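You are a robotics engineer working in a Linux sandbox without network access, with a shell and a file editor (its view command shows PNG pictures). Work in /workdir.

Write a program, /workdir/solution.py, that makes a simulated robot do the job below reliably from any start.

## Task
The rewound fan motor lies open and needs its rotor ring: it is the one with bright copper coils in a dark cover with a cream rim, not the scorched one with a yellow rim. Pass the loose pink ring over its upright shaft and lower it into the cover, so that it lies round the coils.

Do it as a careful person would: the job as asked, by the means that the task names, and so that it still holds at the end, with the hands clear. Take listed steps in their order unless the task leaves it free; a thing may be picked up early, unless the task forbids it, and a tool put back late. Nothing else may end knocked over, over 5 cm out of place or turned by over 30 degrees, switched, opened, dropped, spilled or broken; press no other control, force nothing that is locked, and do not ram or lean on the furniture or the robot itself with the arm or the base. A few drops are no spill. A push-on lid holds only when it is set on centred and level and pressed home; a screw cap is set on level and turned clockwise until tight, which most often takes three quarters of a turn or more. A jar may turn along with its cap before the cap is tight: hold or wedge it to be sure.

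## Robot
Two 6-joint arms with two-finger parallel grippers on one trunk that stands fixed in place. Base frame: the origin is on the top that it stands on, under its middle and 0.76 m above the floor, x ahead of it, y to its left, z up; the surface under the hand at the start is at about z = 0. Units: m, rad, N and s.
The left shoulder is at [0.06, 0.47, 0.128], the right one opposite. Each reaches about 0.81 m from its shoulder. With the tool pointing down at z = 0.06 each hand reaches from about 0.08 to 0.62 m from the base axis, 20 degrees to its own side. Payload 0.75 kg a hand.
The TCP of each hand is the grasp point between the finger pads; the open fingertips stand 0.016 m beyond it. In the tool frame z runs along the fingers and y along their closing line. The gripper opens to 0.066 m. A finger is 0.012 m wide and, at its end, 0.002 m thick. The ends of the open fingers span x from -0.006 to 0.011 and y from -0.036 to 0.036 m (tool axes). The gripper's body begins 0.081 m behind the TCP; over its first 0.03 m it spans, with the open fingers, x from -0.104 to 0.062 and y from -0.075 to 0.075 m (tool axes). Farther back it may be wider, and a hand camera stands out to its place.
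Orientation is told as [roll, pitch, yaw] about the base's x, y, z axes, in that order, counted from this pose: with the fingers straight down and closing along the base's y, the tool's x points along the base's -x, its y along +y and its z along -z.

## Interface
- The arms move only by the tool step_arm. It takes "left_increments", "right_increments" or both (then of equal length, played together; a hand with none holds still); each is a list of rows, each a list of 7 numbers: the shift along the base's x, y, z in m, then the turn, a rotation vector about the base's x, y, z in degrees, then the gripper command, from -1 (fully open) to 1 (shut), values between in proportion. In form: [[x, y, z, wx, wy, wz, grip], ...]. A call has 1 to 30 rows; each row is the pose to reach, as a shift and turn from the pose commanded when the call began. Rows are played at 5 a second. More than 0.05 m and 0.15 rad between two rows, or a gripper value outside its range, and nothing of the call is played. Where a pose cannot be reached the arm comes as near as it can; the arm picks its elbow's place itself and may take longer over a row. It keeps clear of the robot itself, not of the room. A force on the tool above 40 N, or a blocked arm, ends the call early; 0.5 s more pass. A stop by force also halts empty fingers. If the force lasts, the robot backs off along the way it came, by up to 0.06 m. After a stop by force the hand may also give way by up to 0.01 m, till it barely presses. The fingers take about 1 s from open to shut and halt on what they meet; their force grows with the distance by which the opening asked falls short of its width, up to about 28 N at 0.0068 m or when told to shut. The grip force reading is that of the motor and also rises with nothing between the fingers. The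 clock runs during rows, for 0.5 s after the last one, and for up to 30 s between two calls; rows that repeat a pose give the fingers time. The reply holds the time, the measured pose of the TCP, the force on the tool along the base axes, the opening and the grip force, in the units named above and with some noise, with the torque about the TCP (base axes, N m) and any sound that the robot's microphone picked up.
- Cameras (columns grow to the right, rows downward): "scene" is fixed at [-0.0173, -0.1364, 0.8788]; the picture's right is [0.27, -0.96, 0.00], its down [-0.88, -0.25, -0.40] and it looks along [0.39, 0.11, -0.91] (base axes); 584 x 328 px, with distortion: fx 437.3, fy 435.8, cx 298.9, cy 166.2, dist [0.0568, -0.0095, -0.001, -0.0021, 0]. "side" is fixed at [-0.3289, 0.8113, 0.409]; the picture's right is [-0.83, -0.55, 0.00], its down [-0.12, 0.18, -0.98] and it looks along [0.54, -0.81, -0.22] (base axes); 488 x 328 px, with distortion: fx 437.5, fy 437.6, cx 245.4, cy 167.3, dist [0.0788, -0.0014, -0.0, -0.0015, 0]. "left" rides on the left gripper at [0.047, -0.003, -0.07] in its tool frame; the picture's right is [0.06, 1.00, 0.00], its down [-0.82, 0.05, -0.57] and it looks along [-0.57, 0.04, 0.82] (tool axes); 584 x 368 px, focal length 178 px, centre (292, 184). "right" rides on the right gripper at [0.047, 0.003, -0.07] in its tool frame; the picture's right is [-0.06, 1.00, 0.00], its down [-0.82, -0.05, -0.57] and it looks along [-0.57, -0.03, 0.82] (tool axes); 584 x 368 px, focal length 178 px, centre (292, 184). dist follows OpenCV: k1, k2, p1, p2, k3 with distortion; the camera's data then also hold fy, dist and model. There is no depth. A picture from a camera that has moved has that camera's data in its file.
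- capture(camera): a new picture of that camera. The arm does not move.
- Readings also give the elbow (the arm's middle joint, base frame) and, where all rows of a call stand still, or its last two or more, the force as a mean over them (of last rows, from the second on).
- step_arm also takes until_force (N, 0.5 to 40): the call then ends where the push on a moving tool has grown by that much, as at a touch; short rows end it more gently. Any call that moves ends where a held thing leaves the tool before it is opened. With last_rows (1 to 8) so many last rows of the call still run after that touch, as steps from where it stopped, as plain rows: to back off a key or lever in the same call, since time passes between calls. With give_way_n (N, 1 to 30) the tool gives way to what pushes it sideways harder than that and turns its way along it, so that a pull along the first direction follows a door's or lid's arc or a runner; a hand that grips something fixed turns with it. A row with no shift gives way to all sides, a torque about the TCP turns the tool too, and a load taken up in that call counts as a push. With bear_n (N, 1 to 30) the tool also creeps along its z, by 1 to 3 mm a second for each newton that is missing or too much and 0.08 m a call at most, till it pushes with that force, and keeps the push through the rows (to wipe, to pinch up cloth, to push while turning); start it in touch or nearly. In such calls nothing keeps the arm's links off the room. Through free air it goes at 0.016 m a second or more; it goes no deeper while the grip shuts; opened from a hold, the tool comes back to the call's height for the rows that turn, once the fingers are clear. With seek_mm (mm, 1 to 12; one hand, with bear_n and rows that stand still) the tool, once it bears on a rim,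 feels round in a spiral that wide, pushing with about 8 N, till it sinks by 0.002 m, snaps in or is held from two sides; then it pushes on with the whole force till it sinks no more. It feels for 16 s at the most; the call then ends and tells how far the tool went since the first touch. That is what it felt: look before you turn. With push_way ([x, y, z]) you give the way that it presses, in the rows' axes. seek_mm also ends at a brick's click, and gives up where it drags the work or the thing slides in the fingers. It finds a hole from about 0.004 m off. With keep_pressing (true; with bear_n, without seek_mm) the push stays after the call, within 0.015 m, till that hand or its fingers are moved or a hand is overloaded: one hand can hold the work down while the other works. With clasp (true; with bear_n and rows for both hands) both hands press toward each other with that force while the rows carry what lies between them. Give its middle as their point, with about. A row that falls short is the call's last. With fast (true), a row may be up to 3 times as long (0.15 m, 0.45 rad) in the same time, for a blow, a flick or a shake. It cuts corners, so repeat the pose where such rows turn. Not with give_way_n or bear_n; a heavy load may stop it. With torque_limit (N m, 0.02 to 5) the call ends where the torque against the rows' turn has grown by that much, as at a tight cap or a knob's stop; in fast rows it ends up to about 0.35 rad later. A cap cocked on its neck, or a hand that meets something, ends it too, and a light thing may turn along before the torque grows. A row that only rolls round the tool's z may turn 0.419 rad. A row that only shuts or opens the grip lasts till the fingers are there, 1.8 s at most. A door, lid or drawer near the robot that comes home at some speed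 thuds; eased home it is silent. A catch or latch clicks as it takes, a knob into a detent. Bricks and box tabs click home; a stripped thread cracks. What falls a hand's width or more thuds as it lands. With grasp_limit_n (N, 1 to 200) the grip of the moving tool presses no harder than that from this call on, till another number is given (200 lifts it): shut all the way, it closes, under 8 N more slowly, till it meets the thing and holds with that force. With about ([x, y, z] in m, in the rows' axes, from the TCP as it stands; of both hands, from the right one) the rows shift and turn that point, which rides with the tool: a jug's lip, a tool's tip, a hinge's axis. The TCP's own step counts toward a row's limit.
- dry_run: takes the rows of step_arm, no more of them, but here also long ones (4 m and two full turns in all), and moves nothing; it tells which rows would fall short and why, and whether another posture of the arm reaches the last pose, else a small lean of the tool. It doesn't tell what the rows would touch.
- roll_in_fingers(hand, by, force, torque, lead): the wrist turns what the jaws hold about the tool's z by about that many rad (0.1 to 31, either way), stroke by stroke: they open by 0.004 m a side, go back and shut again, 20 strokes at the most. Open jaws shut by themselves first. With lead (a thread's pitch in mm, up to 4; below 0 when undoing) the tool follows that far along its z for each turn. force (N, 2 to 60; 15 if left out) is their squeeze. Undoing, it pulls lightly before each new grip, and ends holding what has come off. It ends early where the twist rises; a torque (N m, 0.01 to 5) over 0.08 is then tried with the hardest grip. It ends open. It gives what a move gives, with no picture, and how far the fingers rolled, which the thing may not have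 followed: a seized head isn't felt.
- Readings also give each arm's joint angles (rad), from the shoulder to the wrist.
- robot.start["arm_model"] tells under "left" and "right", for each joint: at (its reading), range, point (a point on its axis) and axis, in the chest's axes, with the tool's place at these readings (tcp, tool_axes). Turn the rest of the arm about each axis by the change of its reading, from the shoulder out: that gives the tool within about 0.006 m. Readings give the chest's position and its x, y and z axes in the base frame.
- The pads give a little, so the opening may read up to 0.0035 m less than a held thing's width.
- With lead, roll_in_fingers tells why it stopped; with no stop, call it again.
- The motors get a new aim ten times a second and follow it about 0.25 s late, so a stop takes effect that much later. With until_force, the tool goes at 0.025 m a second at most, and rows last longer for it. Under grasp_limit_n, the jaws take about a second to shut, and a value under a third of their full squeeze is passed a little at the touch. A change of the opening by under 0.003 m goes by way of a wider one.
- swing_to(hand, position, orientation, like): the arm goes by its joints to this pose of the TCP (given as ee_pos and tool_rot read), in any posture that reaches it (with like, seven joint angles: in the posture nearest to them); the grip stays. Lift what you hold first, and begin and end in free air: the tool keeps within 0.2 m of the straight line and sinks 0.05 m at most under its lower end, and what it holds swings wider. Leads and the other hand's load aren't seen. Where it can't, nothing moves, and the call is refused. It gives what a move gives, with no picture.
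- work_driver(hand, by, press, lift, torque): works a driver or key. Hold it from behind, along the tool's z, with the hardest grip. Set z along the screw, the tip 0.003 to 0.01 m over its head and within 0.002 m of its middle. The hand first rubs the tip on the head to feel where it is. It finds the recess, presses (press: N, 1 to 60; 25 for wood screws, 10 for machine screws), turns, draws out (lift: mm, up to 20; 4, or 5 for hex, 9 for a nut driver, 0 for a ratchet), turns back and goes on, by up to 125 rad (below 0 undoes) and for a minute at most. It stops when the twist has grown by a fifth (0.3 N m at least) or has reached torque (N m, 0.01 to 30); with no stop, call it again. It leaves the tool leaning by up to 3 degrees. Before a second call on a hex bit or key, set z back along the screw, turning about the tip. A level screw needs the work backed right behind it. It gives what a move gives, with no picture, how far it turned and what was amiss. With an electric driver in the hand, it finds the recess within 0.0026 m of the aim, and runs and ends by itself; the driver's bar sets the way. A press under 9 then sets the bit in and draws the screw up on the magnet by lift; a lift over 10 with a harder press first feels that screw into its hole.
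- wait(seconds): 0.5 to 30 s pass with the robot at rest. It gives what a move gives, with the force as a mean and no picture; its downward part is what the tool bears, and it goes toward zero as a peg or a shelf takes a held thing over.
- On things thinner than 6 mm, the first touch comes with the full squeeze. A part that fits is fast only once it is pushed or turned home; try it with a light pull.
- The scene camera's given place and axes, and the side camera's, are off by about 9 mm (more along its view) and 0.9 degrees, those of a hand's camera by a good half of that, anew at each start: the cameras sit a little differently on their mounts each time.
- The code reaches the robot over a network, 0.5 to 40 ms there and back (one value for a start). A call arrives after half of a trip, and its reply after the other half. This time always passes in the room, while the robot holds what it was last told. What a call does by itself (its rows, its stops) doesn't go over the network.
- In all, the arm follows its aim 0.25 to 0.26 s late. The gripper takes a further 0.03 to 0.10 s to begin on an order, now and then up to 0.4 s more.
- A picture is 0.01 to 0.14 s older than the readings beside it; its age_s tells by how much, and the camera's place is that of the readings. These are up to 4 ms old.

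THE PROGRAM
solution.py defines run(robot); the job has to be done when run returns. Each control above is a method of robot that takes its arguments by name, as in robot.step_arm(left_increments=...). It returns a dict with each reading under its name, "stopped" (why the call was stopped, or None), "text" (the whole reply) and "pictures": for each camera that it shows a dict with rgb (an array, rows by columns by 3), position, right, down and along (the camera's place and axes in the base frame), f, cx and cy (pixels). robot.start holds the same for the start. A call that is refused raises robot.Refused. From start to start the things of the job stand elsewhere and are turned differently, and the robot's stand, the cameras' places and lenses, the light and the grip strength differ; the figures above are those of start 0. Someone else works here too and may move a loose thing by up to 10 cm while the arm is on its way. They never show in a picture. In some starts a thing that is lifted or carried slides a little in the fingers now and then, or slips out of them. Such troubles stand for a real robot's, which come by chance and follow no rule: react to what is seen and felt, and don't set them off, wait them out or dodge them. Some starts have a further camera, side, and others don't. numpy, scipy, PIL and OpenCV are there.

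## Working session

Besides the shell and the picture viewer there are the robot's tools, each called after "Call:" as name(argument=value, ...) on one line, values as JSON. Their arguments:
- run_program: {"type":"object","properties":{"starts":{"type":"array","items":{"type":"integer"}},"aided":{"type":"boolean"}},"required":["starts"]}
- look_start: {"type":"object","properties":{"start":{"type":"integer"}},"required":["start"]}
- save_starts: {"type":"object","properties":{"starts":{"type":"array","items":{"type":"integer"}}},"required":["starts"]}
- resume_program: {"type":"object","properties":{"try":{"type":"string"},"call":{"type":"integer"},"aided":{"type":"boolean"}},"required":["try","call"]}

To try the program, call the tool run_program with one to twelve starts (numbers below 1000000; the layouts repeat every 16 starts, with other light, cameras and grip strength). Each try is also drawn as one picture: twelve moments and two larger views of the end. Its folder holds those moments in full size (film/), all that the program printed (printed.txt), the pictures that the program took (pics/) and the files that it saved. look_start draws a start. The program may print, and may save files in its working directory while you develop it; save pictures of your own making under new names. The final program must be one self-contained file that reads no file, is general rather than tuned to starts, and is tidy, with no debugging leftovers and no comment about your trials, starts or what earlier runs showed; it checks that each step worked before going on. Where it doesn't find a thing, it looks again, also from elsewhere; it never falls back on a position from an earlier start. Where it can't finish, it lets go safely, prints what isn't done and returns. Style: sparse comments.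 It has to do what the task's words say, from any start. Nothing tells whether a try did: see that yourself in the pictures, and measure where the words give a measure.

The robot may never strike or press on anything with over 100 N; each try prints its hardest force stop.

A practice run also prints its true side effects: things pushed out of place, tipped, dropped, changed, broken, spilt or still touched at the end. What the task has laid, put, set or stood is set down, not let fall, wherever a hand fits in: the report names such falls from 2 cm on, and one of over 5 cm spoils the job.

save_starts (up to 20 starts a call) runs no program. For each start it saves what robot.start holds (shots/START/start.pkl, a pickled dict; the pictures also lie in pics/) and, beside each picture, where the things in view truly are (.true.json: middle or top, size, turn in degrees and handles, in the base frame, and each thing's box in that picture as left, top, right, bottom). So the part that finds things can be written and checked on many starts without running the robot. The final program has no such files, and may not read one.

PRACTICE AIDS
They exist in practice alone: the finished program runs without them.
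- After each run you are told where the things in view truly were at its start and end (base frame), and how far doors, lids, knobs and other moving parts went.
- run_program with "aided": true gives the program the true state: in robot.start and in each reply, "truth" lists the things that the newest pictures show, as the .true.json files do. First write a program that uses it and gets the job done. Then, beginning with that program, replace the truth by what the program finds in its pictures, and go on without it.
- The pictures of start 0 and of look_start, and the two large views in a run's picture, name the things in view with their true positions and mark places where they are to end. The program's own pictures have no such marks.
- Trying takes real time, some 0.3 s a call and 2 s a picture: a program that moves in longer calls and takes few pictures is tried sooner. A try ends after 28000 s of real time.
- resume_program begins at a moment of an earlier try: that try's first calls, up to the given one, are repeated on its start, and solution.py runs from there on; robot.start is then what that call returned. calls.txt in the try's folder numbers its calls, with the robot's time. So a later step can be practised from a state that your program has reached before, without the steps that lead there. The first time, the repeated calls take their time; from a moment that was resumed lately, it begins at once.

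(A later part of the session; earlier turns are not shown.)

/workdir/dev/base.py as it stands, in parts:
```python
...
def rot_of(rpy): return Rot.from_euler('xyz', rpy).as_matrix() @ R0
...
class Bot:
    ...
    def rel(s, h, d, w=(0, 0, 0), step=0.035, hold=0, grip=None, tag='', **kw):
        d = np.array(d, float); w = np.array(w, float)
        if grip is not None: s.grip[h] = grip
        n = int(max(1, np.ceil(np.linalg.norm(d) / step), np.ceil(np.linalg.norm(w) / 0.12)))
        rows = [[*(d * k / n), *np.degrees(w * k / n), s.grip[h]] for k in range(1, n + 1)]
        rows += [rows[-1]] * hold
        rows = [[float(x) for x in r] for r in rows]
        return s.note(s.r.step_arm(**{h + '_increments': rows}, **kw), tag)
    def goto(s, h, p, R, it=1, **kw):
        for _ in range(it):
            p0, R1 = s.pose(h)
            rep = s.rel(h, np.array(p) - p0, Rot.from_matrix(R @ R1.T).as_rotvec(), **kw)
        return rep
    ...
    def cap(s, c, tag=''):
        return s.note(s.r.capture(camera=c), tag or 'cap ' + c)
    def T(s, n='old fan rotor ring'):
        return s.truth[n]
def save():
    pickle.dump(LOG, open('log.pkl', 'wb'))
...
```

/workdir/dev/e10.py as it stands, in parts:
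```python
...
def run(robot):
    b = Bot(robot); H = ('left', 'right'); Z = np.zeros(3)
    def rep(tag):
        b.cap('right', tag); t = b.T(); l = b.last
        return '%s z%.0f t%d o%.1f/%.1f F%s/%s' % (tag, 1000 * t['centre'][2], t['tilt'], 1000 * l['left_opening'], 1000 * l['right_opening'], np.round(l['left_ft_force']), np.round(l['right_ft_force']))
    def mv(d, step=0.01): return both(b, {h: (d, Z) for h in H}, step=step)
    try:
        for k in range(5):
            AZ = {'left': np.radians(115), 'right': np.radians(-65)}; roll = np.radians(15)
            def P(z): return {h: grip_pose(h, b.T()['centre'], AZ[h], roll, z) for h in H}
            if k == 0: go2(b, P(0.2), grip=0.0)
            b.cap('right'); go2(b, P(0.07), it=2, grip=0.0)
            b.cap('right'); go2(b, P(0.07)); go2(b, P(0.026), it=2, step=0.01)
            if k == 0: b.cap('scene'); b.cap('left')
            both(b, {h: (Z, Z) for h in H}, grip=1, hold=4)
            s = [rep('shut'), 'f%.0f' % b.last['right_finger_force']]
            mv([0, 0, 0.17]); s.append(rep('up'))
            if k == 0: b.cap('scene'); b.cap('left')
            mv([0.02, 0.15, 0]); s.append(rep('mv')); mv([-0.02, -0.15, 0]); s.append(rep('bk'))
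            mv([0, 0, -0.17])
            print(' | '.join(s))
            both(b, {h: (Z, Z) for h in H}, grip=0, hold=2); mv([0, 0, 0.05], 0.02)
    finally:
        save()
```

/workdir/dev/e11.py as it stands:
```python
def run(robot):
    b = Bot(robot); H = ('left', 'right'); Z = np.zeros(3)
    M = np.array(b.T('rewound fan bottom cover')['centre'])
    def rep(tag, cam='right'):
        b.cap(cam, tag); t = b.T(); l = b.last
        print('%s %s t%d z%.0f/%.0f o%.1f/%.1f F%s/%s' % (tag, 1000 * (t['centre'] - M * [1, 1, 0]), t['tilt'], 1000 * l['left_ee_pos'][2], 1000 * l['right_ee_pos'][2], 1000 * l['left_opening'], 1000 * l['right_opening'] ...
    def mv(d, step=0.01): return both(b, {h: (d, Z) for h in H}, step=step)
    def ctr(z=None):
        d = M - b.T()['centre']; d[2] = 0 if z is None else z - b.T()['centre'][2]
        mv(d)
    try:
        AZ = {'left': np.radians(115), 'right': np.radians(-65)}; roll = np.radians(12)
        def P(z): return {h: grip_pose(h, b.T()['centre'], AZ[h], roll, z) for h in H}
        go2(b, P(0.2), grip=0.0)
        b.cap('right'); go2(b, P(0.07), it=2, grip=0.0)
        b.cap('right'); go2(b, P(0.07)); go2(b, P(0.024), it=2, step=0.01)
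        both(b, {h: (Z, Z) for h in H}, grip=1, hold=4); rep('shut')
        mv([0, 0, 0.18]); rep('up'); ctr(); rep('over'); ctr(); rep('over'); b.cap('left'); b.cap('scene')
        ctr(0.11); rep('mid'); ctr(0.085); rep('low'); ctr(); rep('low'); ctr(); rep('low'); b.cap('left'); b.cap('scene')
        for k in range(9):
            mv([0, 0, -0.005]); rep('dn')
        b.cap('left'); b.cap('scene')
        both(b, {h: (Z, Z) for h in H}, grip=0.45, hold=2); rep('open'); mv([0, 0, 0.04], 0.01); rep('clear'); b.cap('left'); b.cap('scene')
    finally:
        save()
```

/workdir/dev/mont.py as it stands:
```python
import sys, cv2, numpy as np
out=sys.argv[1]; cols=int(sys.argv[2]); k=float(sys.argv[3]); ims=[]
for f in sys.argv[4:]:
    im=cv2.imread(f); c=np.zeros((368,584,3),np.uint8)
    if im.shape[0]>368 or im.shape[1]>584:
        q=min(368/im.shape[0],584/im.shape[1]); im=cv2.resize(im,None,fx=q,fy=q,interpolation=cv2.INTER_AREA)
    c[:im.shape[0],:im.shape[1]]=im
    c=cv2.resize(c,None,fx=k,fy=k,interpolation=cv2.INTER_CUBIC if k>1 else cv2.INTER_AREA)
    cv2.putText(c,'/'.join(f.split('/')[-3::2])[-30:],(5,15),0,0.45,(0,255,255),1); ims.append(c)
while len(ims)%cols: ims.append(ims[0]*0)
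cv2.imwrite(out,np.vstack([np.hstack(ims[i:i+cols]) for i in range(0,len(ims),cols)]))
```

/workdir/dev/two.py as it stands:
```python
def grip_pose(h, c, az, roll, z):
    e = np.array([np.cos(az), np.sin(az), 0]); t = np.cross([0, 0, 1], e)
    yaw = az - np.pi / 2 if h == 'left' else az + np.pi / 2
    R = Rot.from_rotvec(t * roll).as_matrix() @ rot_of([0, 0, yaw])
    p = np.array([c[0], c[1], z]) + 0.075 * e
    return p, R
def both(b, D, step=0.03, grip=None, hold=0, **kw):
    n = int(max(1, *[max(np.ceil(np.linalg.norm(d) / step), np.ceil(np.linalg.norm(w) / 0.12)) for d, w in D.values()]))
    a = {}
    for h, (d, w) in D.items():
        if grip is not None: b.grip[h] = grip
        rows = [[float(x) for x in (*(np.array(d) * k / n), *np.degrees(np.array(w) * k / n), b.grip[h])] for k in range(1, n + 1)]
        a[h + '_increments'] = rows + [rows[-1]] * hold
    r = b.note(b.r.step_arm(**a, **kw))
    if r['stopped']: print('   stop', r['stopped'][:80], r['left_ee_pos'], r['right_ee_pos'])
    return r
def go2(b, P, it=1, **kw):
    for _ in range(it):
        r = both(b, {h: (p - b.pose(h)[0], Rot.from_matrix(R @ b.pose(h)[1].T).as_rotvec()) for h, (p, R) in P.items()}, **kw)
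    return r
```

Call:
run_program(starts=[2], aided=true)

```text
start 2: the program ran to its end; ended at 32 s after 54 calls; force stops 0; side effects: fan rotor is still touched; picture: runs/012_start2/film.png
truly, at the start (base frame, m): old fan rotor ring middle [0.296, -0.187, 0.012], turned 80.0 degrees; rewound fan bottom cover middle [0.29, 0.02, 0.018], turned 90.0 degrees; rewound fan stator middle [0.29, 0.02, 0.077], turned 90.0 degrees; slot insulating paper middle [0.45, -0.212, 0.0]; leather wallet middle [0.478, -0.312, 0.014], turned 76.0 degrees; hexagonal pot middle [0.443, 0.165, 0.02], turned 96.0 degrees; thin screwdriver middle [0.421, 0.076, 0.006], turned -143.0 degrees; plastic tub middle [0.3, -0.41, 0.043], turned 90.0 degrees; combination pliers handle middle [0.37, 0.257, 0.007], turned to 0.0 degrees (shut 0.0, open 32.0); finned motor housing middle [0.542, -0.085, 0.067], turned 90.0 degrees; combination pliers middle [0.351, 0.264, 0.007], turned -144.0 degrees; grey fan top cover middle [0.258, 0.322, 0.073], turned 130.0 degrees; grey fan stator middle [0.258, 0.322, 0.093], turned 130.0 degrees; short screwdriver middle [0.424, 0.252, 0.01], turned -128.0 degrees; grey fan bottom cover middle [0.258, 0.322, 0.034], turned 130.0 degrees; old fan top cover middle [0.603, 0.168, 0.057], turned 90.0 degrees
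truly, at the end (base frame, m): old fan rotor ring middle [0.292, 0.034, 0.05], turned 85.0 degrees; rewound fan bottom cover middle [0.29, 0.116, 0.018], turned 85.0 degrees; rewound fan stator middle [0.29, 0.116, 0.077], turned 85.0 degrees; thin screwdriver middle [0.421, 0.076, 0.006], turned -143.0 degrees; hexagonal pot middle [0.443, 0.165, 0.02], turned 96.0 degrees; combination pliers handle middle [0.37, 0.257, 0.007], turned to 0.0 degrees (shut 0.0, open 32.0); finned motor housing middle [0.542, -0.085, 0.067], turned 90.0 degrees; combination pliers middle [0.351, 0.264, 0.007], turned -144.0 degrees; slot insulating paper middle [0.45, -0.212, 0.0]; grey fan top cover middle [0.258, 0.322, 0.073], turned 130.0 degrees; grey fan stator middle [0.258, 0.322, 0.093], turned 130.0 degrees; grey fan bottom cover middle [0.258, 0.322, 0.034], turned 130.0 degrees; short screwdriver middle [0.424, 0.252, 0.01], turned -128.0 degrees; notebook middle [0.29, 0.359, 0.008], turned 50.0 degrees; pin punch middle [0.41, 0.35, 0.004], turned -137.0 degrees; leather wallet middle [0.478, -0.312, 0.014], turned 76.0 degrees
truly, parts that move: combination pliers handle turns from 0 (shut) to 32 (open) degrees: 0 at the start, 0 to 0 on the way, 0 at the end
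shut [   4. -204.   12.] t0 z17/23 o11.5/11.5 F[-0. -3.  0.]/[ 4. -0.  4.]
up [   0. -207.   83.] t3 z92/89 o12.6/10.9 F[-6. 13. -3.]/[  1.  -2. -12.]
over [ 0.  1. 87.] t1 z91/97 o10.8/11.8 F[  5. -17.  -6.]/[ -8. -13.  -4.]
over [ 0.  2. 87.] t1 z91/97 o10.8/11.8 F[ 4. -9. -8.]/[ -9. -12.  -3.]
mid [ -1.   1. 101.] t1 z107/109 o10.8/11.3 F[ -0.  -2. -15.]/[-3. -4. -7.]
low [ 2. -1. 96.] t2 z104/102 o11.7/11.4 F[ 2. -8. -2.]/[7. 7. 5.]
low [ 2. -1. 95.] t2 z103/102 o11.7/11.3 F[  4. -11.  -2.]/[7. 6. 3.]
low [ 0.  0. 94.] t1 z101/101 o11.5/11.2 F[  6. -14.  -3.]/[7. 6. 1.]
dn [-1.  0. 91.] t1 z98/98 o11.6/11.2 F[  5. -11.  -3.]/[7. 7. 4.]
dn [-1.  1. 88.] t1 z96/95 o11.8/11.3 F[ 3. -8. -3.]/[6. 4. 4.]
dn [-1.  1. 85.] t2 z93/92 o12.1/11.2 F[ 2. -6. -1.]/[6. 4. 6.]
dn [-1.  1. 83.] t2 z92/89 o12.1/11.2 F[ 1. -3.  3.]/[ 4. -0.  7.]
dn [ 0.  0. 80.] t4 z91/84 o12.7/10.9 F[ 1. -5.  9.]/[5. 1. 7.]
dn [ 0.  0. 77.] t7 z89/79 o14.0/10.7 F[-0. -3. 13.]/[4. 1. 6.]
dn [ 0. -1. 74.] t9 z88/75 o14.5/10.2 F[-2. -1. 14.]/[ 6. -1.  7.]
dn [ 1. -2. 71.] t12 z87/70 o15.3/10.2 F[-3.  2. 16.]/[7. 1. 6.]
dn [ 1. -3. 68.] t14 z85/65 o16.5/9.7 F[-4.  1. 20.]/[ 7. -2.  6.]
open [ 3.  3. 48.] t28 z86/64 o20.7/17.4 F[ 0. -1. -1.]/[3. 3. 2.]
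clear [ 2. 14. 50.] t29 z90/81 o20.6/17.4 F[  1.  -2. -14.]/[-1. -2. -9.]
```

```bash
cd /workdir; python3 - <<'E'
import pickle,numpy as np
L=pickle.load(open('runs/012_start2/log.pkl','rb'))
for i in (11,13):
    print(L[i][1]['text'][:1500]); print([k for k in L[i][1].keys()])
E
```

```text
clock: 11.6
left_ee_pos: [0.2581, -0.119, 0.0925]
left_tool_rot: [-0.196, -0.005, 0.416]
left_ft_force: [-5.6, 13.3, -2.9]
left_wrist_torque: [0.46, 0.22, -0.2]
left_opening: 0.0126
left_finger_force: 28.7
left_joint angles: [1.253, 1.044, 0.0, 0.321, -0.023, 1.581, 1.665]
left_elbow: [0.1491, 0.1961, 0.2257]
left hand out of reach, approached as far as the arm can: row 8 (row 8: the arm is stretched; short by 0.005 m and 0.0 rad)
right_ee_pos: [0.3246, -0.2592, 0.0886]
right_tool_rot: [0.199, 0.03, 0.448]
right_ft_force: [0.8, -1.9, -11.5]
right_wrist_torque: [-0.12, -0.55, -0.12]
right_opening: 0.0109
right_finger_force: 28.5
right_joint angles: [0.555, 0.044, 0.0, 2.016, 0.225, 1.101, 0.003]
right_elbow: [0.1194, -0.4316, 0.4251]
left joints allow a turn about the tool's z of: [4.712, -1.396]
right joints allow a turn about the tool's z of: [2.967, -2.967]
chest position: [-0.0002, 0.0, 0.128]
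chest axes: [[1.0, 0.0, -0.0001], [0.0, 1.0, 0.0], [0.0001, 0.0, 1.0]]
['stopped', 'text', 'clock', 'left_ee_pos', 'left_tool_rot', 'left_ft_force', 'left_wrist_torque', 'left_opening', 'left_finger_force', 'left_joint angles', 'left_elbow', 'left hand out of reach, approached as far as the arm can', 'right_ee_pos', 'right_tool_rot', 'right_ft_force', 'right_wrist_torque', 'right_opening', 'right_finger_force', 'right_joint angles', 'right_elbow', "left joints allow a turn about the tool's z of", "right joints allow a turn about the tool's z of", 'chest position', 'chest axes', 'truth', 'pictures']
clock: 16.3
left_ee_pos: [0.2591, 0.0885, 0.0913]
left_tool_rot: [-0.174, 0.002, 0.41]
left_ft_force: [5.2, -16.9, -6.2]
left_wrist_torque: [0.89, 0.36, -0.35]
left_opening: 0.0108
left_finger_force: 28.7
left_joint angles: [1.082, 0.211, 0.0, 1.775, 0.019, 0.981, 1.482]
left_elbow: [0.1166, 0.3655, 0.4098]
right_ee_pos: [0.3268, -0.0517, 0.0967]
right_tool_rot: [0.204, 0.002, 0.445]
right_ft_force: [-7.6, -13.2, -3.5]
right_wrist_torque: [0.01, -0.35, -0.03]
right_opening: 0.0118
right_finger_force: 28.1
right_joint angles: [0.93, 0.461, 0.0, 1.374, 0.192, 1.22, 0.426]
right_elbow: [0.1706, -0.3186, 0.3712]
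left joints allow a turn about the tool's z of: [4.538, -1.571]
right joints allow a turn about the tool's z of: [2.618, -3.491]
chest position: [-0.0002, 0.0, 0.128]
chest axes: [[1.0, 0.0, -0.0001], [0.0, 1.0, 0.0], [0.0001, 0.0, 1.0]]
['stopped', 'text', 'clock', 'left_ee_pos', 'left_tool_rot', 'left_ft_force', 'left_wrist_torque', 'left_opening', 'left_finger_force', 'left_joint angles', 'left_elbow', 'right_ee_pos', 'right_tool_rot', 'right_ft_force', 'right_wrist_torque', 'right_opening', 'right_finger_force', 'right_joint angles', 'right_elbow', "left joints allow a turn about the tool's z of", "right joints allow a turn about the tool's z of", 'chest position', 'chest axes', 'truth', 'pictures']
```

```bash
cd /workdir; python3 - <<'E'
s=open('dev/two.py').read()
s=s.replace("    return r\ndef go2","    for k in r:\n        if 'out of reach' in k: print('   ', k, r[k]); raise SystemExit\n    return r\ndef go2")
open('dev/two.py','w').write(s)
s=open('dev/e11.py').read()
s=s.replace("np.radians(12)","np.radians(15)").replace("mv([0, 0, 0.18]); rep('up');","mv([0, 0, 0.08]); mv([0, 0.07, 0.11]); rep('up');").replace("P(0.024)","P(0.02)").replace("go2(b, P(0.2), grip=0.0)","go2(b, P(0.2) | {'left': (P(0.2)['left'][0] + [0, 0.05, 0], P(0.2)['left'][1])}, grip=0.0)")
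s=s.replace("grip=0.45, hold=2); rep('open'); mv([0, 0, 0.04], 0.01)","grip=0.45, hold=2); rep('open'); mv([0, 0, 0.06], 0.01)")
open('dev/e11.py','w').write(s)
E
cat dev/base.py dev/two.py dev/e11.py > solution.py
```

```text
(no output)
```

Call:
run_program(starts=[9], aided=true)

```text
start 9: the program ran to its end; ended at 37 s after 55 calls; force stops 0; side effects: none; picture: runs/013_start9/film.png
truly, at the start (base frame, m): old fan rotor ring middle [0.306, -0.132, 0.012], turned -89.0 degrees; rewound fan bottom cover middle [0.29, 0.07, 0.018], turned 90.0 degrees; rewound fan stator middle [0.29, 0.07, 0.077], turned 90.0 degrees; thin screwdriver middle [0.421, 0.126, 0.006], turned -143.0 degrees; hexagonal pot middle [0.443, 0.215, 0.02], turned 96.0 degrees; slot insulating paper middle [0.45, -0.162, 0.0]; plastic tub middle [0.3, -0.36, 0.043], turned 90.0 degrees; combination pliers handle middle [0.37, 0.307, 0.007], turned to 0.0 degrees (shut 0.0, open 32.0); leather wallet middle [0.478, -0.262, 0.014], turned 76.0 degrees; combination pliers middle [0.351, 0.314, 0.007], turned -144.0 degrees; finned motor housing middle [0.542, -0.035, 0.067], turned 90.0 degrees; grey fan top cover middle [0.258, 0.372, 0.073], turned 130.0 degrees; grey fan stator middle [0.258, 0.372, 0.093], turned 130.0 degrees; short screwdriver middle [0.424, 0.302, 0.01], turned -128.0 degrees; grey fan bottom cover middle [0.258, 0.372, 0.034], turned 130.0 degrees; old fan top cover middle [0.603, 0.218, 0.057], turned 90.0 degrees
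truly, at the end (base frame, m): old fan rotor ring middle [0.291, 0.072, 0.032], turned -91.0 degrees; rewound fan bottom cover middle [0.29, 0.07, 0.018], turned 90.0 degrees; rewound fan stator middle [0.29, 0.07, 0.078], turned 90.0 degrees; thin screwdriver middle [0.421, 0.126, 0.006], turned -143.0 degrees; finned motor housing middle [0.542, -0.035, 0.067], turned 90.0 degrees; hexagonal pot middle [0.443, 0.215, 0.02], turned 96.0 degrees; combination pliers handle middle [0.37, 0.307, 0.007], turned to 0.0 degrees (shut 0.0, open 32.0); slot insulating paper middle [0.45, -0.162, 0.0]; combination pliers middle [0.351, 0.314, 0.007], turned -144.0 degrees; grey fan top cover middle [0.258, 0.372, 0.073], turned 130.0 degrees; grey fan stator middle [0.258, 0.372, 0.093], turned 130.0 degrees; grey fan bottom cover middle [0.258, 0.372, 0.034], turned 130.0 degrees; short screwdriver middle [0.424, 0.302, 0.01], turned -128.0 degrees; notebook middle [0.29, 0.409, 0.008], turned 50.0 degrees; leather wallet middle [0.478, -0.262, 0.014], turned 76.0 degrees; pin punch middle [0.41, 0.4, 0.004], turned -137.0 degrees
truly, parts that move: combination pliers handle turns from 0 (shut) to 32 (open) degrees: 0 at the start, 0 to 0 on the way, 0 at the end
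shut [ -69. -242.   12.] t0 z16/29 o14.6/13.7 F[-2.  3. 13.]/[-2. -7. 34.]
up [ -69. -181.  176.] t5 z173/200 o10.8/13.7 F[  3. -18.  -1.]/[ -7. -17.  -7.]
over [  2.   4. 182.] t2 z186/201 o12.2/13.0 F[  9. -12.  -3.]/[-14. -25.  -8.]
over [  0.   3. 175.] t5 z186/187 o14.1/11.9 F[ 5. -3. -7.]/[14. 18. 10.]
mid [ -2.   1. 117.] t12 z139/120 o17.1/10.8 F[2. 1. 3.]/[13. 17.  5.]
low [-1. -2. 88.] t11 z109/92 o16.6/10.7 F[1. 1. 3.]/[ 7. 10.  2.]
low [-1. -2. 87.] t10 z107/93 o16.2/11.1 F[ 1. -0.  3.]/[-10. -17.  -6.]
low [ 0.  1. 88.] t7 z105/97 o14.8/11.7 F[ 3. -4.  1.]/[-12. -19.  -6.]
dn [ 0.  2. 86.] t6 z102/96 o14.7/11.8 F[ 2. -1.  3.]/[-5. -7.  2.]
dn [ 1.  2. 83.] t6 z98/94 o14.6/11.4 F[ 1. -0.  4.]/[1. 1. 5.]
dn [ 1.  2. 78.] t5 z93/90 o14.6/11.4 F[ 0. -1.  3.]/[2. 2. 5.]
dn [ 1.  2. 73.] t5 z87/84 o14.5/11.4 F[1. 0. 4.]/[1. 0. 5.]
dn [ 2.  2. 67.] t5 z82/79 o14.4/11.4 F[1. 1. 4.]/[2. 0. 5.]
dn [ 2.  2. 62.] t5 z77/74 o14.4/11.4 F[ 2. -1.  4.]/[2. 3. 6.]
dn [ 2.  2. 58.] t5 z72/70 o14.4/11.4 F[ 3. -0.  3.]/[2. 0. 6.]
dn [ 2.  3. 52.] t5 z67/65 o14.4/11.5 F[2. 1. 3.]/[3. 0. 5.]
dn [ 2.  2. 48.] t5 z62/60 o14.1/11.5 F[1. 0. 3.]/[2. 1. 6.]
open [ 1.  2. 32.] t0 z62/60 o18.2/17.5 F[1. 0. 2.]/[-6. -7. -2.]
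clear [ 1.  2. 32.] t0 z110/93 o18.2/17.5 F[ 0.  1. -9.]/[-1. -0. -7.]
```

View /workdir/runs/013_start9/film.png

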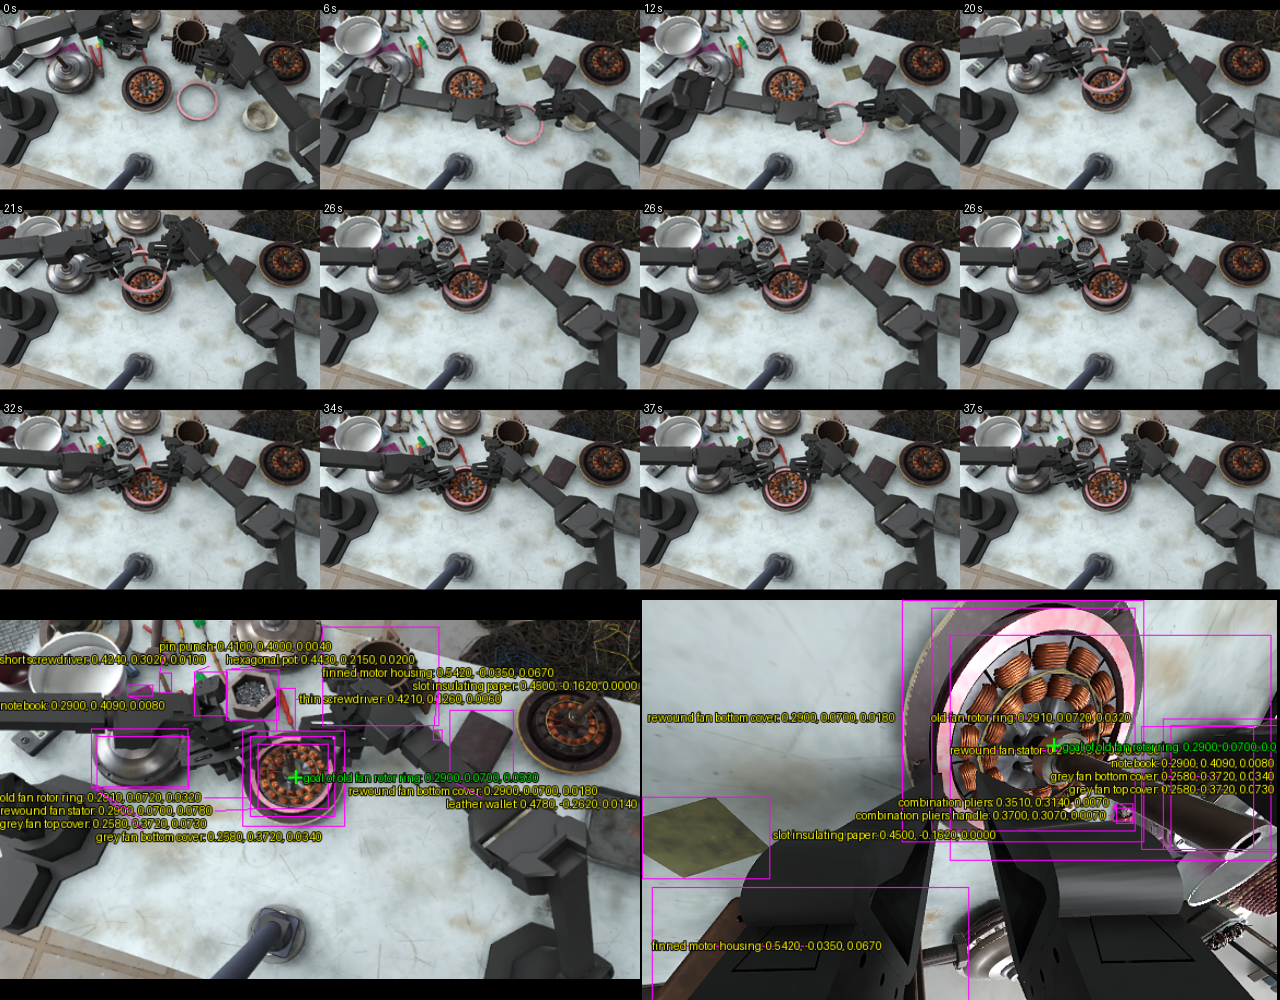

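```bash
cd /workdir; ls runs/013_start9/pics | tr '\n' ' '; 
```

```text
000_left.json 000_left.png 000_right.json 000_right.png 000_scene.json 000_scene.png 000_side.json 000_side.png 002_right.json 002_right.png 005_right.json 005_right.png 011_right.json 011_right.png 015_right.json 015_right.png 018_right.json 018_right.png 020_right.json 020_right.png 021_left.json 021_left.png 022_scene.json 022_scene.png 024_right.json 024_right.png 026_right.json 026_right.png 028_right.json 028_right.png 030_right.json 030_right.png 031_left.json 031_left.png 033_scene.json 033_scene.png 035_right.json 035_right.png 037_right.json 037_right.png 039_right.json 039_right.png 041_right.json 041_right.png 043_right.json 043_right.png 045_right.json 045_right.png 048_right.json 048_right.png 050_right.json 050_right.png 052_right.json 052_right.png 053_left.json 053_left.png 054_scene.json 054_scene.png 056_right.json 056_right.png 058_right.json 058_right.png 059_left.json 059_left.png 060_scene.json 060_scene.png 
```

```bash
cd /workdir/runs/013_start9/pics; python3 ../../../dev/mont.py ../../../dev/m.png 2 1.3 005_right.png 011_right.png 020_right.png 021_left.png 030_right.png 031_left.png 052_right.png 053_left.png
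```

```text
(no output)
```

View /workdir/dev/m.png

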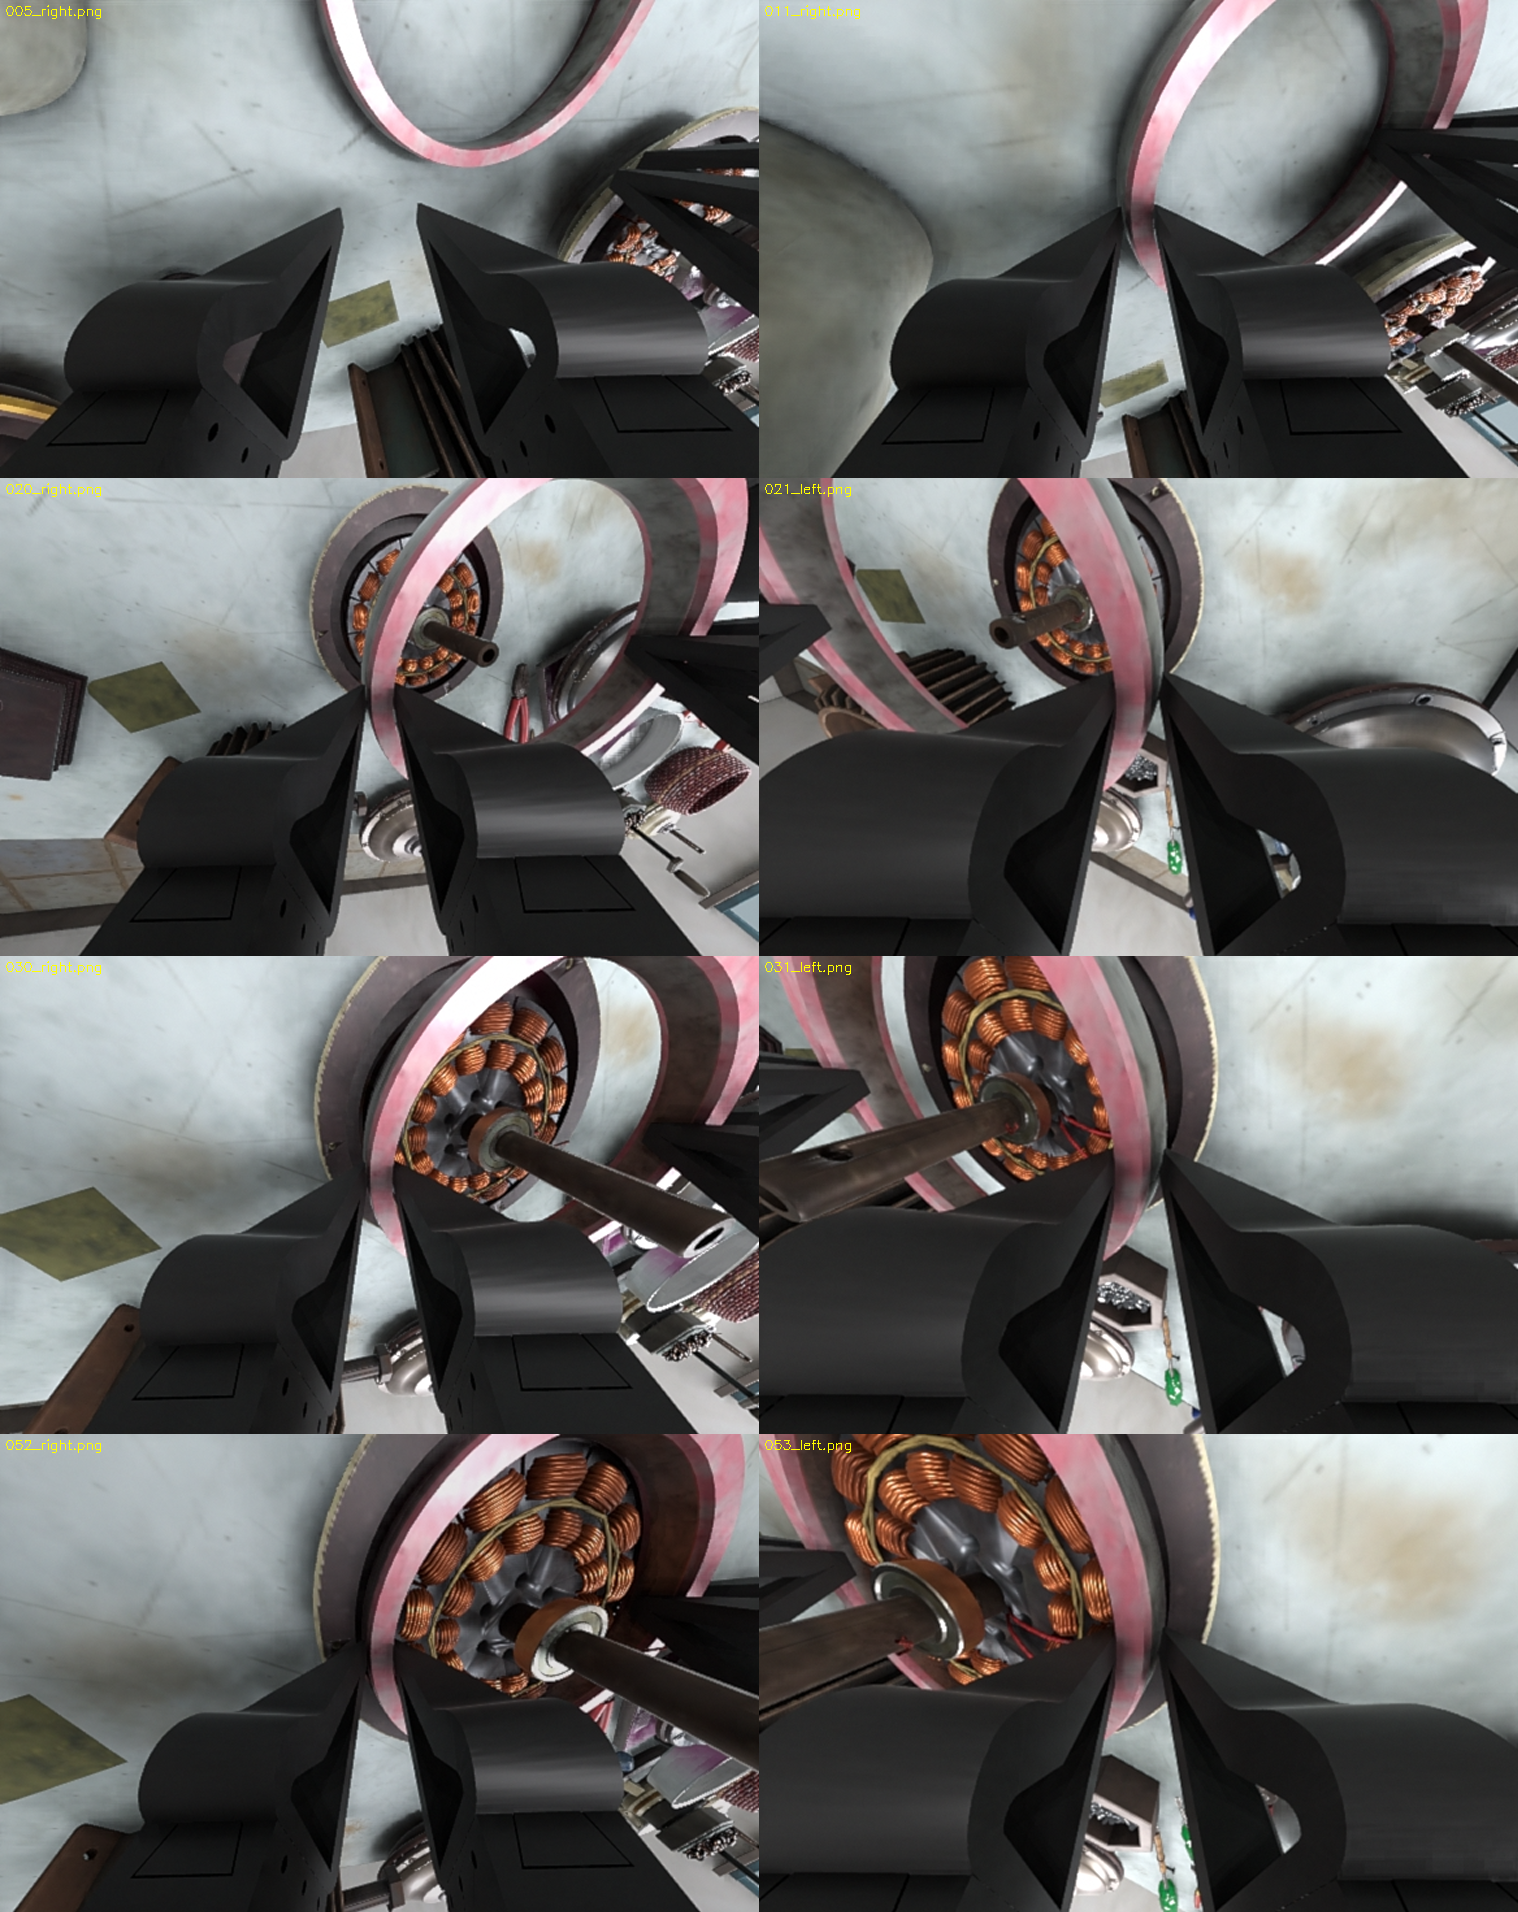

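```bash
cd /workdir; python3 - <<'E'
import pickle,numpy as np
for i in range(16):
    s=pickle.load(open(f'shots/{i}/start.pkl','rb'))
    print(i,[(c,p['rgb'].shape[1::-1],round(p['f']),p.get('dist') is not None) for c,p in s['pictures'].items()], np.round(s['pictures']['scene']['position'],2), np.round(s['pictures']['side']['position'],2))
E
sed -n 25,36p runs/013_start9/calls.txt | cut -c1-150
cat > dev/e12.py <<'E'
def run(robot):
    b = Bot(robot); H = ('left', 'right'); Z = np.zeros(3); b.grip = {h: 1 for h in H}; b.cap('right')
    M = np.array(b.T('rewound fan stator')['centre']) * [1, 1, 0]
    def st():
        b.cap('right'); t = b.T(); l = b.last
        m = np.array(b.T('rewound fan stator')['centre']) * [1, 1, 0]
        return '%s t%d Fz%.0f/%.0f' % (1000 * (t['centre'] - m), t['tilt'], l['left_ft_force'][2], l['right_ft_force'][2])
    def mv(d, step=0.01): return both(b, {h: (d, Z) for h in H}, step=step)
    try:
        for off in [(3, 0), (5, 0), (-3, 0), (-5, 0), (0, 4), (0, -4), (0, 7)]:
            for k in range(3):
                d = M + [off[0] / 1000, off[1] / 1000, 0.076] - b.T()['centre']; mv(d); s = st()
            s = [s]
            for k in range(3):
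                mv([0, 0, -0.012], 0.004); s.append(st())
            print(off, ' | '.join(s))
            mv([0, 0, 0.036], 0.005); st()
    finally:
        save()
E
cat dev/base.py dev/two.py dev/e12.py > solution.py
```

```text
0 [('scene', (584, 328), 437, True), ('right', (584, 368), 178, False), ('left', (584, 368), 178, False), ('side', (488, 328), 438, True)] [-0.02 -0.14  0.88] [-0.33  0.81  0.41]
1 [('scene', (584, 328), 437, True), ('right', (584, 368), 178, False), ('left', (584, 368), 178, False), ('side', (488, 328), 438, True)] [-0.02 -0.02  0.87] [-0.47 -0.74  0.58]
2 [('scene', (584, 328), 437, True), ('right', (584, 368), 178, False), ('left', (584, 368), 178, False), ('side', (488, 328), 438, True)] [ 0.01 -0.09  0.91] [-0.34  0.81  0.51]
3 [('scene', (584, 328), 437, True), ('right', (584, 368), 178, False), ('left', (584, 368), 178, False), ('side', (488, 328), 438, True)] [0.11 0.07 0.91] [0.45 0.65 0.43]
4 [('scene', (584, 328), 437, True), ('right', (584, 368), 178, False), ('left', (584, 368), 178, False), ('side', (488, 328), 381, True)] [0.03 0.1  0.88] [ 0.69 -0.62  0.48]
5 [('scene', (584, 328), 437, True), ('right', (584, 368), 178, False), ('left', (584, 368), 178, False), ('side', (488, 328), 391, True)] [ 0.07 -0.01  0.92] [ 0.83 -0.5   0.48]
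6 [('scene', (584, 328), 437, True), ('right', (584, 368), 178, False), ('left', (584, 368), 178, False), ('side', (488, 328), 438, True)] [-0.02 -0.04  0.88] [-0.27  0.49  0.43]
7 [('scene', (584, 328), 437, True), ('right', (584, 368), 178, False), ('left', (584, 368), 178, False), ('side', (488, 328), 438, True)] [ 0.02 -0.12  0.92] [ 0.93 -0.21  0.48]
8 [('scene', (584, 328), 437, True), ('right', (584, 368), 178, False), ('left', (584, 368), 178, False), ('side', (488, 328), 438, True)] [0.03 0.04 0.91] [ 0.87 -0.22  0.48]
9 [('scene', (584, 328), 437, True), ('right', (584, 368), 178, False), ('left', (584, 368), 178, False), ('side', (488, 328), 438, True)] [-0.01 -0.1   0.89] [-0.2  -0.59  0.44]
10 [('scene', (584, 328), 334, True), ('right', (584, 368), 178, False), ('left', (584, 368), 178, False), ('side', (488, 328), 426, True)] [-0.04 -0.15  0.86] [ 0.69 -0.52  0.29]
11 [('scene', (584, 328), 377, True), ('right', (584, 368), 178, False), ('left', (584, 368), 178, False), ('side', (488, 328), 438, True)] [ 0.2  -0.03  0.93] [-0.26 -0.56  0.4 ]
12 [('scene', (584, 328), 437, True), ('right', (584, 368), 178, False), ('left', (584, 368), 178, False), ('side', (488, 328), 438, True)] [ 0.05 -0.21  0.9 ] [-0.07  0.56  0.43]
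13 [('scene', (584, 328), 412, True), ('right', (584, 368), 178, False), ('left', (584, 368), 178, False), ('side', (488, 328), 438, True)] [ 0.01 -0.12  0.91] [-0.19  0.51  0.44]
14 [('scene', (584, 328), 437, True), ('right', (584, 368), 178, False), ('left', (584, 368), 178, False), ('side', (488, 328), 415, True)] [0.03 0.08 0.91] [ 0.79 -0.58  0.3 ]
15 [('scene', (584, 328), 437, True), ('right', (584, 368), 178, False), ('left', (584, 368), 178, False), ('side', (488, 328), 438, True)] [-0.03 -0.02  0.9 ] [-0.27  0.49  0.35]
25 25.4 s capture
26 26.2 s step_arm
27 26.2 s capture
28 26.3 s capture
29 26.3 s capture
30 27.1 s step_arm
31 27.1 s capture
32 27.9 s step_arm
33 27.9 s capture
34 28.7 s step_arm
35 28.7 s capture
36 29.5 s step_arm
```

Call:
resume_program(try="runs/013_start9", call=33, aided=true)

```text
start 9: the program ran to its end; ended at 41 s after 18 calls; force stops 0; side effects: none; picture: runs/014_start9/film.png
truly, at the start (base frame, m): old fan rotor ring middle [0.306, -0.132, 0.012], turned -89.0 degrees; rewound fan bottom cover middle [0.29, 0.07, 0.018], turned 90.0 degrees; rewound fan stator middle [0.29, 0.07, 0.077], turned 90.0 degrees; thin screwdriver middle [0.421, 0.126, 0.006], turned -143.0 degrees; hexagonal pot middle [0.443, 0.215, 0.02], turned 96.0 degrees; slot insulating paper middle [0.45, -0.162, 0.0]; plastic tub middle [0.3, -0.36, 0.043], turned 90.0 degrees; combination pliers handle middle [0.37, 0.307, 0.007], turned to 0.0 degrees (shut 0.0, open 32.0); leather wallet middle [0.478, -0.262, 0.014], turned 76.0 degrees; combination pliers middle [0.351, 0.314, 0.007], turned -144.0 degrees; finned motor housing middle [0.542, -0.035, 0.067], turned 90.0 degrees; grey fan top cover middle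 [0.258, 0.372, 0.073], turned 130.0 degrees; grey fan stator middle [0.258, 0.372, 0.093], turned 130.0 degrees; short screwdriver middle [0.424, 0.302, 0.01], turned -128.0 degrees; grey fan bottom cover middle [0.258, 0.372, 0.034], turned 130.0 degrees; old fan top cover middle [0.603, 0.218, 0.057], turned 90.0 degrees
truly, at the end (base frame, m): old fan rotor ring middle [0.288, 0.07, 0.032], turned -97.0 degrees; rewound fan bottom cover middle [0.29, 0.07, 0.018], turned 89.0 degrees; rewound fan stator middle [0.29, 0.07, 0.077], turned 89.0 degrees; finned motor housing middle [0.542, -0.035, 0.067], turned 90.0 degrees; thin screwdriver middle [0.421, 0.126, 0.006], turned -143.0 degrees; hexagonal pot middle [0.443, 0.215, 0.02], turned 96.0 degrees; grey fan top cover middle [0.258, 0.372, 0.073], turned 130.0 degrees; slot insulating paper middle [0.45, -0.162, 0.0]; grey fan stator middle [0.258, 0.372, 0.093], turned 130.0 degrees; combination pliers handle middle [0.37, 0.307, 0.007], turned to 0.0 degrees (shut 0.0, open 32.0); combination pliers middle [0.351, 0.314, 0.007], turned -144.0 degrees; grey fan bottom cover middle [0.258, 0.372, 0.034], turned 130.0 degrees; short screwdriver middle [0.424, 0.302, 0.01], turned -128.0 degrees; notebook middle [0.29, 0.409, 0.008], turned 50.0 degrees; leather wallet middle [0.478, -0.262, 0.014], turned 76.0 degrees; pin punch middle [0.41, 0.4, 0.004], turned -137.0 degrees
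truly, parts that move: combination pliers handle turns from 0 (shut) to 32 (open) degrees: 0 at the start, 0 to 0 on the way, 0 at the end
   stop stopped in row 3 (right hand): the held thing left the tool; the commanded pose  [0.2605, 0.1434, 0.1099] [0.3238, 0.0026, 0.093]
(3, 0) [-2.  0. 32.] t0 Fz-9/-9 | [-2.  0. 32.] t0 Fz4/7 | [-2.  0. 32.] t0 Fz5/6 | [-2.  0. 32.] t0 Fz5/5
    right hand out of reach, approached as far as the arm can row 1 (row 1: the arm is stretched; short by 0.011 m and 0.0 rad)
```

```bash
cd /workdir; python3 - <<'E'
s=open('dev/e11.py').read()
a=s[:s.index("        for k in range(9):")]
a=a.replace("mv([0, 0, 0.08]); mv([0, 0.07, 0.11]);","mv([0, 0, 0.04]); mv([0, 0.04, 0.06]); mv([0, 0.045, 0.08]);").replace("ctr(0.11); rep('mid'); ctr(0.085); rep('low'); ctr(); rep('low'); ctr(); rep('low'); b.cap('left'); b.cap('scene')","ctr(0.11); rep('mid')")
t=open('dev/e12.py').read()
t=t[t.index("        for off in"):]
t="""        def st():
            b.cap('right'); b.cap('left'); t = b.T(); l = b.last
            m = np.array(b.T('rewound fan stator')['centre']) * [1, 1, 0]
            return '%s t%d Fz%.0f/%.0f' % (1000 * (t['centre'] - m), t['tilt'], l['left_ft_force'][2], l['right_ft_force'][2])
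"""+t.replace("d = M + [","d = np.array(b.T('rewound fan stator')['centre']) * [1, 1, 0] + [")
open('dev/e13.py','w').write(a+t)
E
cat dev/base.py dev/two.py dev/e13.py > solution.py
```

```text
(no output)
```

Call:
run_program(starts=[2], aided=true)

```text
start 2: the program ran to its end; ended at 79 s after 169 calls; force stops 0; side effects: fan rotor is still touched; picture: runs/015_start2/film.png
truly, at the start (base frame, m): old fan rotor ring middle [0.296, -0.187, 0.012], turned 80.0 degrees; rewound fan bottom cover middle [0.29, 0.02, 0.018], turned 90.0 degrees; rewound fan stator middle [0.29, 0.02, 0.077], turned 90.0 degrees; slot insulating paper middle [0.45, -0.212, 0.0]; leather wallet middle [0.478, -0.312, 0.014], turned 76.0 degrees; hexagonal pot middle [0.443, 0.165, 0.02], turned 96.0 degrees; thin screwdriver middle [0.421, 0.076, 0.006], turned -143.0 degrees; plastic tub middle [0.3, -0.41, 0.043], turned 90.0 degrees; combination pliers handle middle [0.37, 0.257, 0.007], turned to 0.0 degrees (shut 0.0, open 32.0); finned motor housing middle [0.542, -0.085, 0.067], turned 90.0 degrees; combination pliers middle [0.351, 0.264, 0.007], turned -144.0 degrees; grey fan top cover middle [0.258, 0.322, 0.073], turned 130.0 degrees; grey fan stator middle [0.258, 0.322, 0.093], turned 130.0 degrees; short screwdriver middle [0.424, 0.252, 0.01], turned -128.0 degrees; grey fan bottom cover middle [0.258, 0.322, 0.034], turned 130.0 degrees; old fan top cover middle [0.603, 0.168, 0.057], turned 90.0 degrees
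truly, at the end (base frame, m): old fan rotor ring middle [0.288, 0.029, 0.069], turned 81.0 degrees; rewound fan bottom cover middle [0.29, 0.018, 0.018], turned 90.0 degrees; rewound fan stator middle [0.29, 0.019, 0.077], turned 90.0 degrees; thin screwdriver middle [0.421, 0.076, 0.006], turned -143.0 degrees; hexagonal pot middle [0.443, 0.165, 0.02], turned 96.0 degrees; combination pliers handle middle [0.37, 0.257, 0.007], turned to 0.0 degrees (shut 0.0, open 32.0); combination pliers middle [0.351, 0.264, 0.007], turned -144.0 degrees; finned motor housing middle [0.542, -0.085, 0.067], turned 90.0 degrees; grey fan top cover middle [0.258, 0.322, 0.073], turned 130.0 degrees; grey fan stator middle [0.258, 0.322, 0.093], turned 130.0 degrees; grey fan bottom cover middle [0.258, 0.322, 0.034], turned 130.0 degrees; slot insulating paper middle [0.45, -0.212, 0.0]; short screwdriver middle [0.424, 0.252, 0.01], turned -128.0 degrees; notebook middle [0.29, 0.359, 0.008], turned 50.0 degrees; pin punch middle [0.41, 0.35, 0.004], turned -137.0 degrees; leather wallet middle [0.478, -0.312, 0.014], turned 76.0 degrees
truly, parts that move: combination pliers handle turns from 0 (shut) to 32 (open) degrees: 0 at the start, 0 to 0 on the way, 0 at the end
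shut [   5. -205.   12.] t0 z18/18 o12.8/13.1 F[-6. 16.  4.]/[ 1. -2.  5.]
up [   2. -125.  177.] t4 z178/187 o10.3/14.1 F[  3. -12.  -0.]/[ -9. -13. -12.]
over [  1.   1. 181.] t3 z183/189 o10.4/14.4 F[  7. -13.   1.]/[-11. -20. -10.]
over [  1.   1. 181.] t3 z183/189 o10.5/14.3 F[  7. -13.   0.]/[-1. -5. -2.]
mid [ -1.   3. 121.] t1 z127/125 o12.8/13.0 F[ 0. -2.  2.]/[3. 2. 5.]
(3, 0) [ 2.  1. 73.] t1 Fz-5/-3 | [ 5.  1. 65.] t1 Fz4/5 | [ 6.  1. 56.] t1 Fz15/6 | [ 6.  1. 53.] t4 Fz27/16
(5, 0) [ 6.  0. 76.] t6 Fz-11/-10 | [ 9.  0. 74.] t5 Fz0/0 | [10.  0. 69.] t5 Fz2/3 | [10. -1. 60.] t5 Fz4/3
(-3, 0) [-4.  0. 76.] t6 Fz-6/-3 | [-3.  0. 71.] t5 Fz-0/-1 | [-2.  0. 66.] t5 Fz2/3 | [-2.  0. 59.] t4 Fz6/10
(-5, 0) [-5.  0. 77.] t5 Fz-10/-8 | [-1. -1. 75.] t5 Fz0/1 | [-1. -1. 70.] t5 Fz3/3 | [ 0. -2. 61.] t4 Fz4/3
(0, 4) [ 2.  5. 79.] t4 Fz-2/-0 | [ 3.  7. 73.] t4 Fz1/5 | [ 3.  7. 63.] t4 Fz3/5 | [ 3.  8. 55.] t4 Fz6/15
(0, -4) [ 1. -6. 79.] t6 Fz1/1 | [ 2. -7. 72.] t6 Fz4/2 | [ 3. -8. 62.] t5 Fz4/2 | [ 3. -8. 55.] t4 Fz14/7
(0, 7) [ 0.  9. 78.] t3 Fz-1/1 | [ 1. 10. 72.] t3 Fz-0/5 | [ 1. 10. 63.] t3 Fz4/14 | [ 2. 12. 58.] t5 Fz5/22
```

```bash
cd /workdir; cat > dev/e14.py <<'E'
def run(robot):
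    b = Bot(robot); H = ('left', 'right'); Z = np.zeros(3)
    M = np.array(b.T('rewound fan bottom cover')['centre'])
    def rep(tag, cam='right'):
        b.cap(cam, tag); t = b.T(); l = b.last
        print('%s %s t%d p%s F%s' % (tag, t['centre'], t['tilt'], l['right_ee_pos'], np.round(l['right_ft_force'])))
    def mv(d, step=0.01): return both(b, {h: (d, Z) for h in H}, step=step)
    def tow(S):
        b.cap('scene'); c = np.array(b.T()['centre']); u = np.r_[S - c[:2], 0]; u /= np.linalg.norm(u)
        R = rot_of([0, 0, 0])
        p = c + 0.035 * u; p[2] = 0.08
        b.goto('right', p, R, it=2, grip=1); p[2] = 0.024; b.goto('right', p, R, it=2, step=0.015); rep('in')
        e = np.r_[S, 0.024] + 0.062 * u
        b.goto('right', e, R, it=2, step=0.01); rep('towed'); print('target', S)
        b.rel('right', -0.02 * u); b.rel('right', [0, 0, 0.07]); rep('out')
    try:
        b.goto('left', [0.25, 0.3, 0.28], rot_of([0, 0, 0]))
        tow(M[:2] + [-0.129, -0.184])
        AZ = {'left': np.radians(90), 'right': np.radians(-90)}; roll = np.radians(15)
        def P(z): return {h: grip_pose(h, b.T()['centre'], AZ[h], roll, z) for h in H}
        go2(b, {'left': (P(0.2)['left'][0] + [0, 0.06, 0.04], P(0.2)['left'][1]), 'right': P(0.12)['right']}, grip=0.0)
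        go2(b, P(0.07), it=2, grip=0.0); b.cap('right'); b.cap('left'); go2(b, P(0.02), it=2, step=0.01)
        both(b, {h: (Z, Z) for h in H}, grip=1, hold=4); rep('shut')
        mv([0, 0, 0.1]); rep('up')
        both(b, {h: (Z, Z) for h in H}, grip=0, hold=4); rep('dropped')
        b.goto('left', [0.2, 0.1, 0.26], rot_of([0, 0, 0]))
        tow(M[:2] + [-0.11, -0.3])
    finally:
        save()
E
cat dev/base.py dev/two.py dev/e14.py > solution.py
```

```text
(no output)
```

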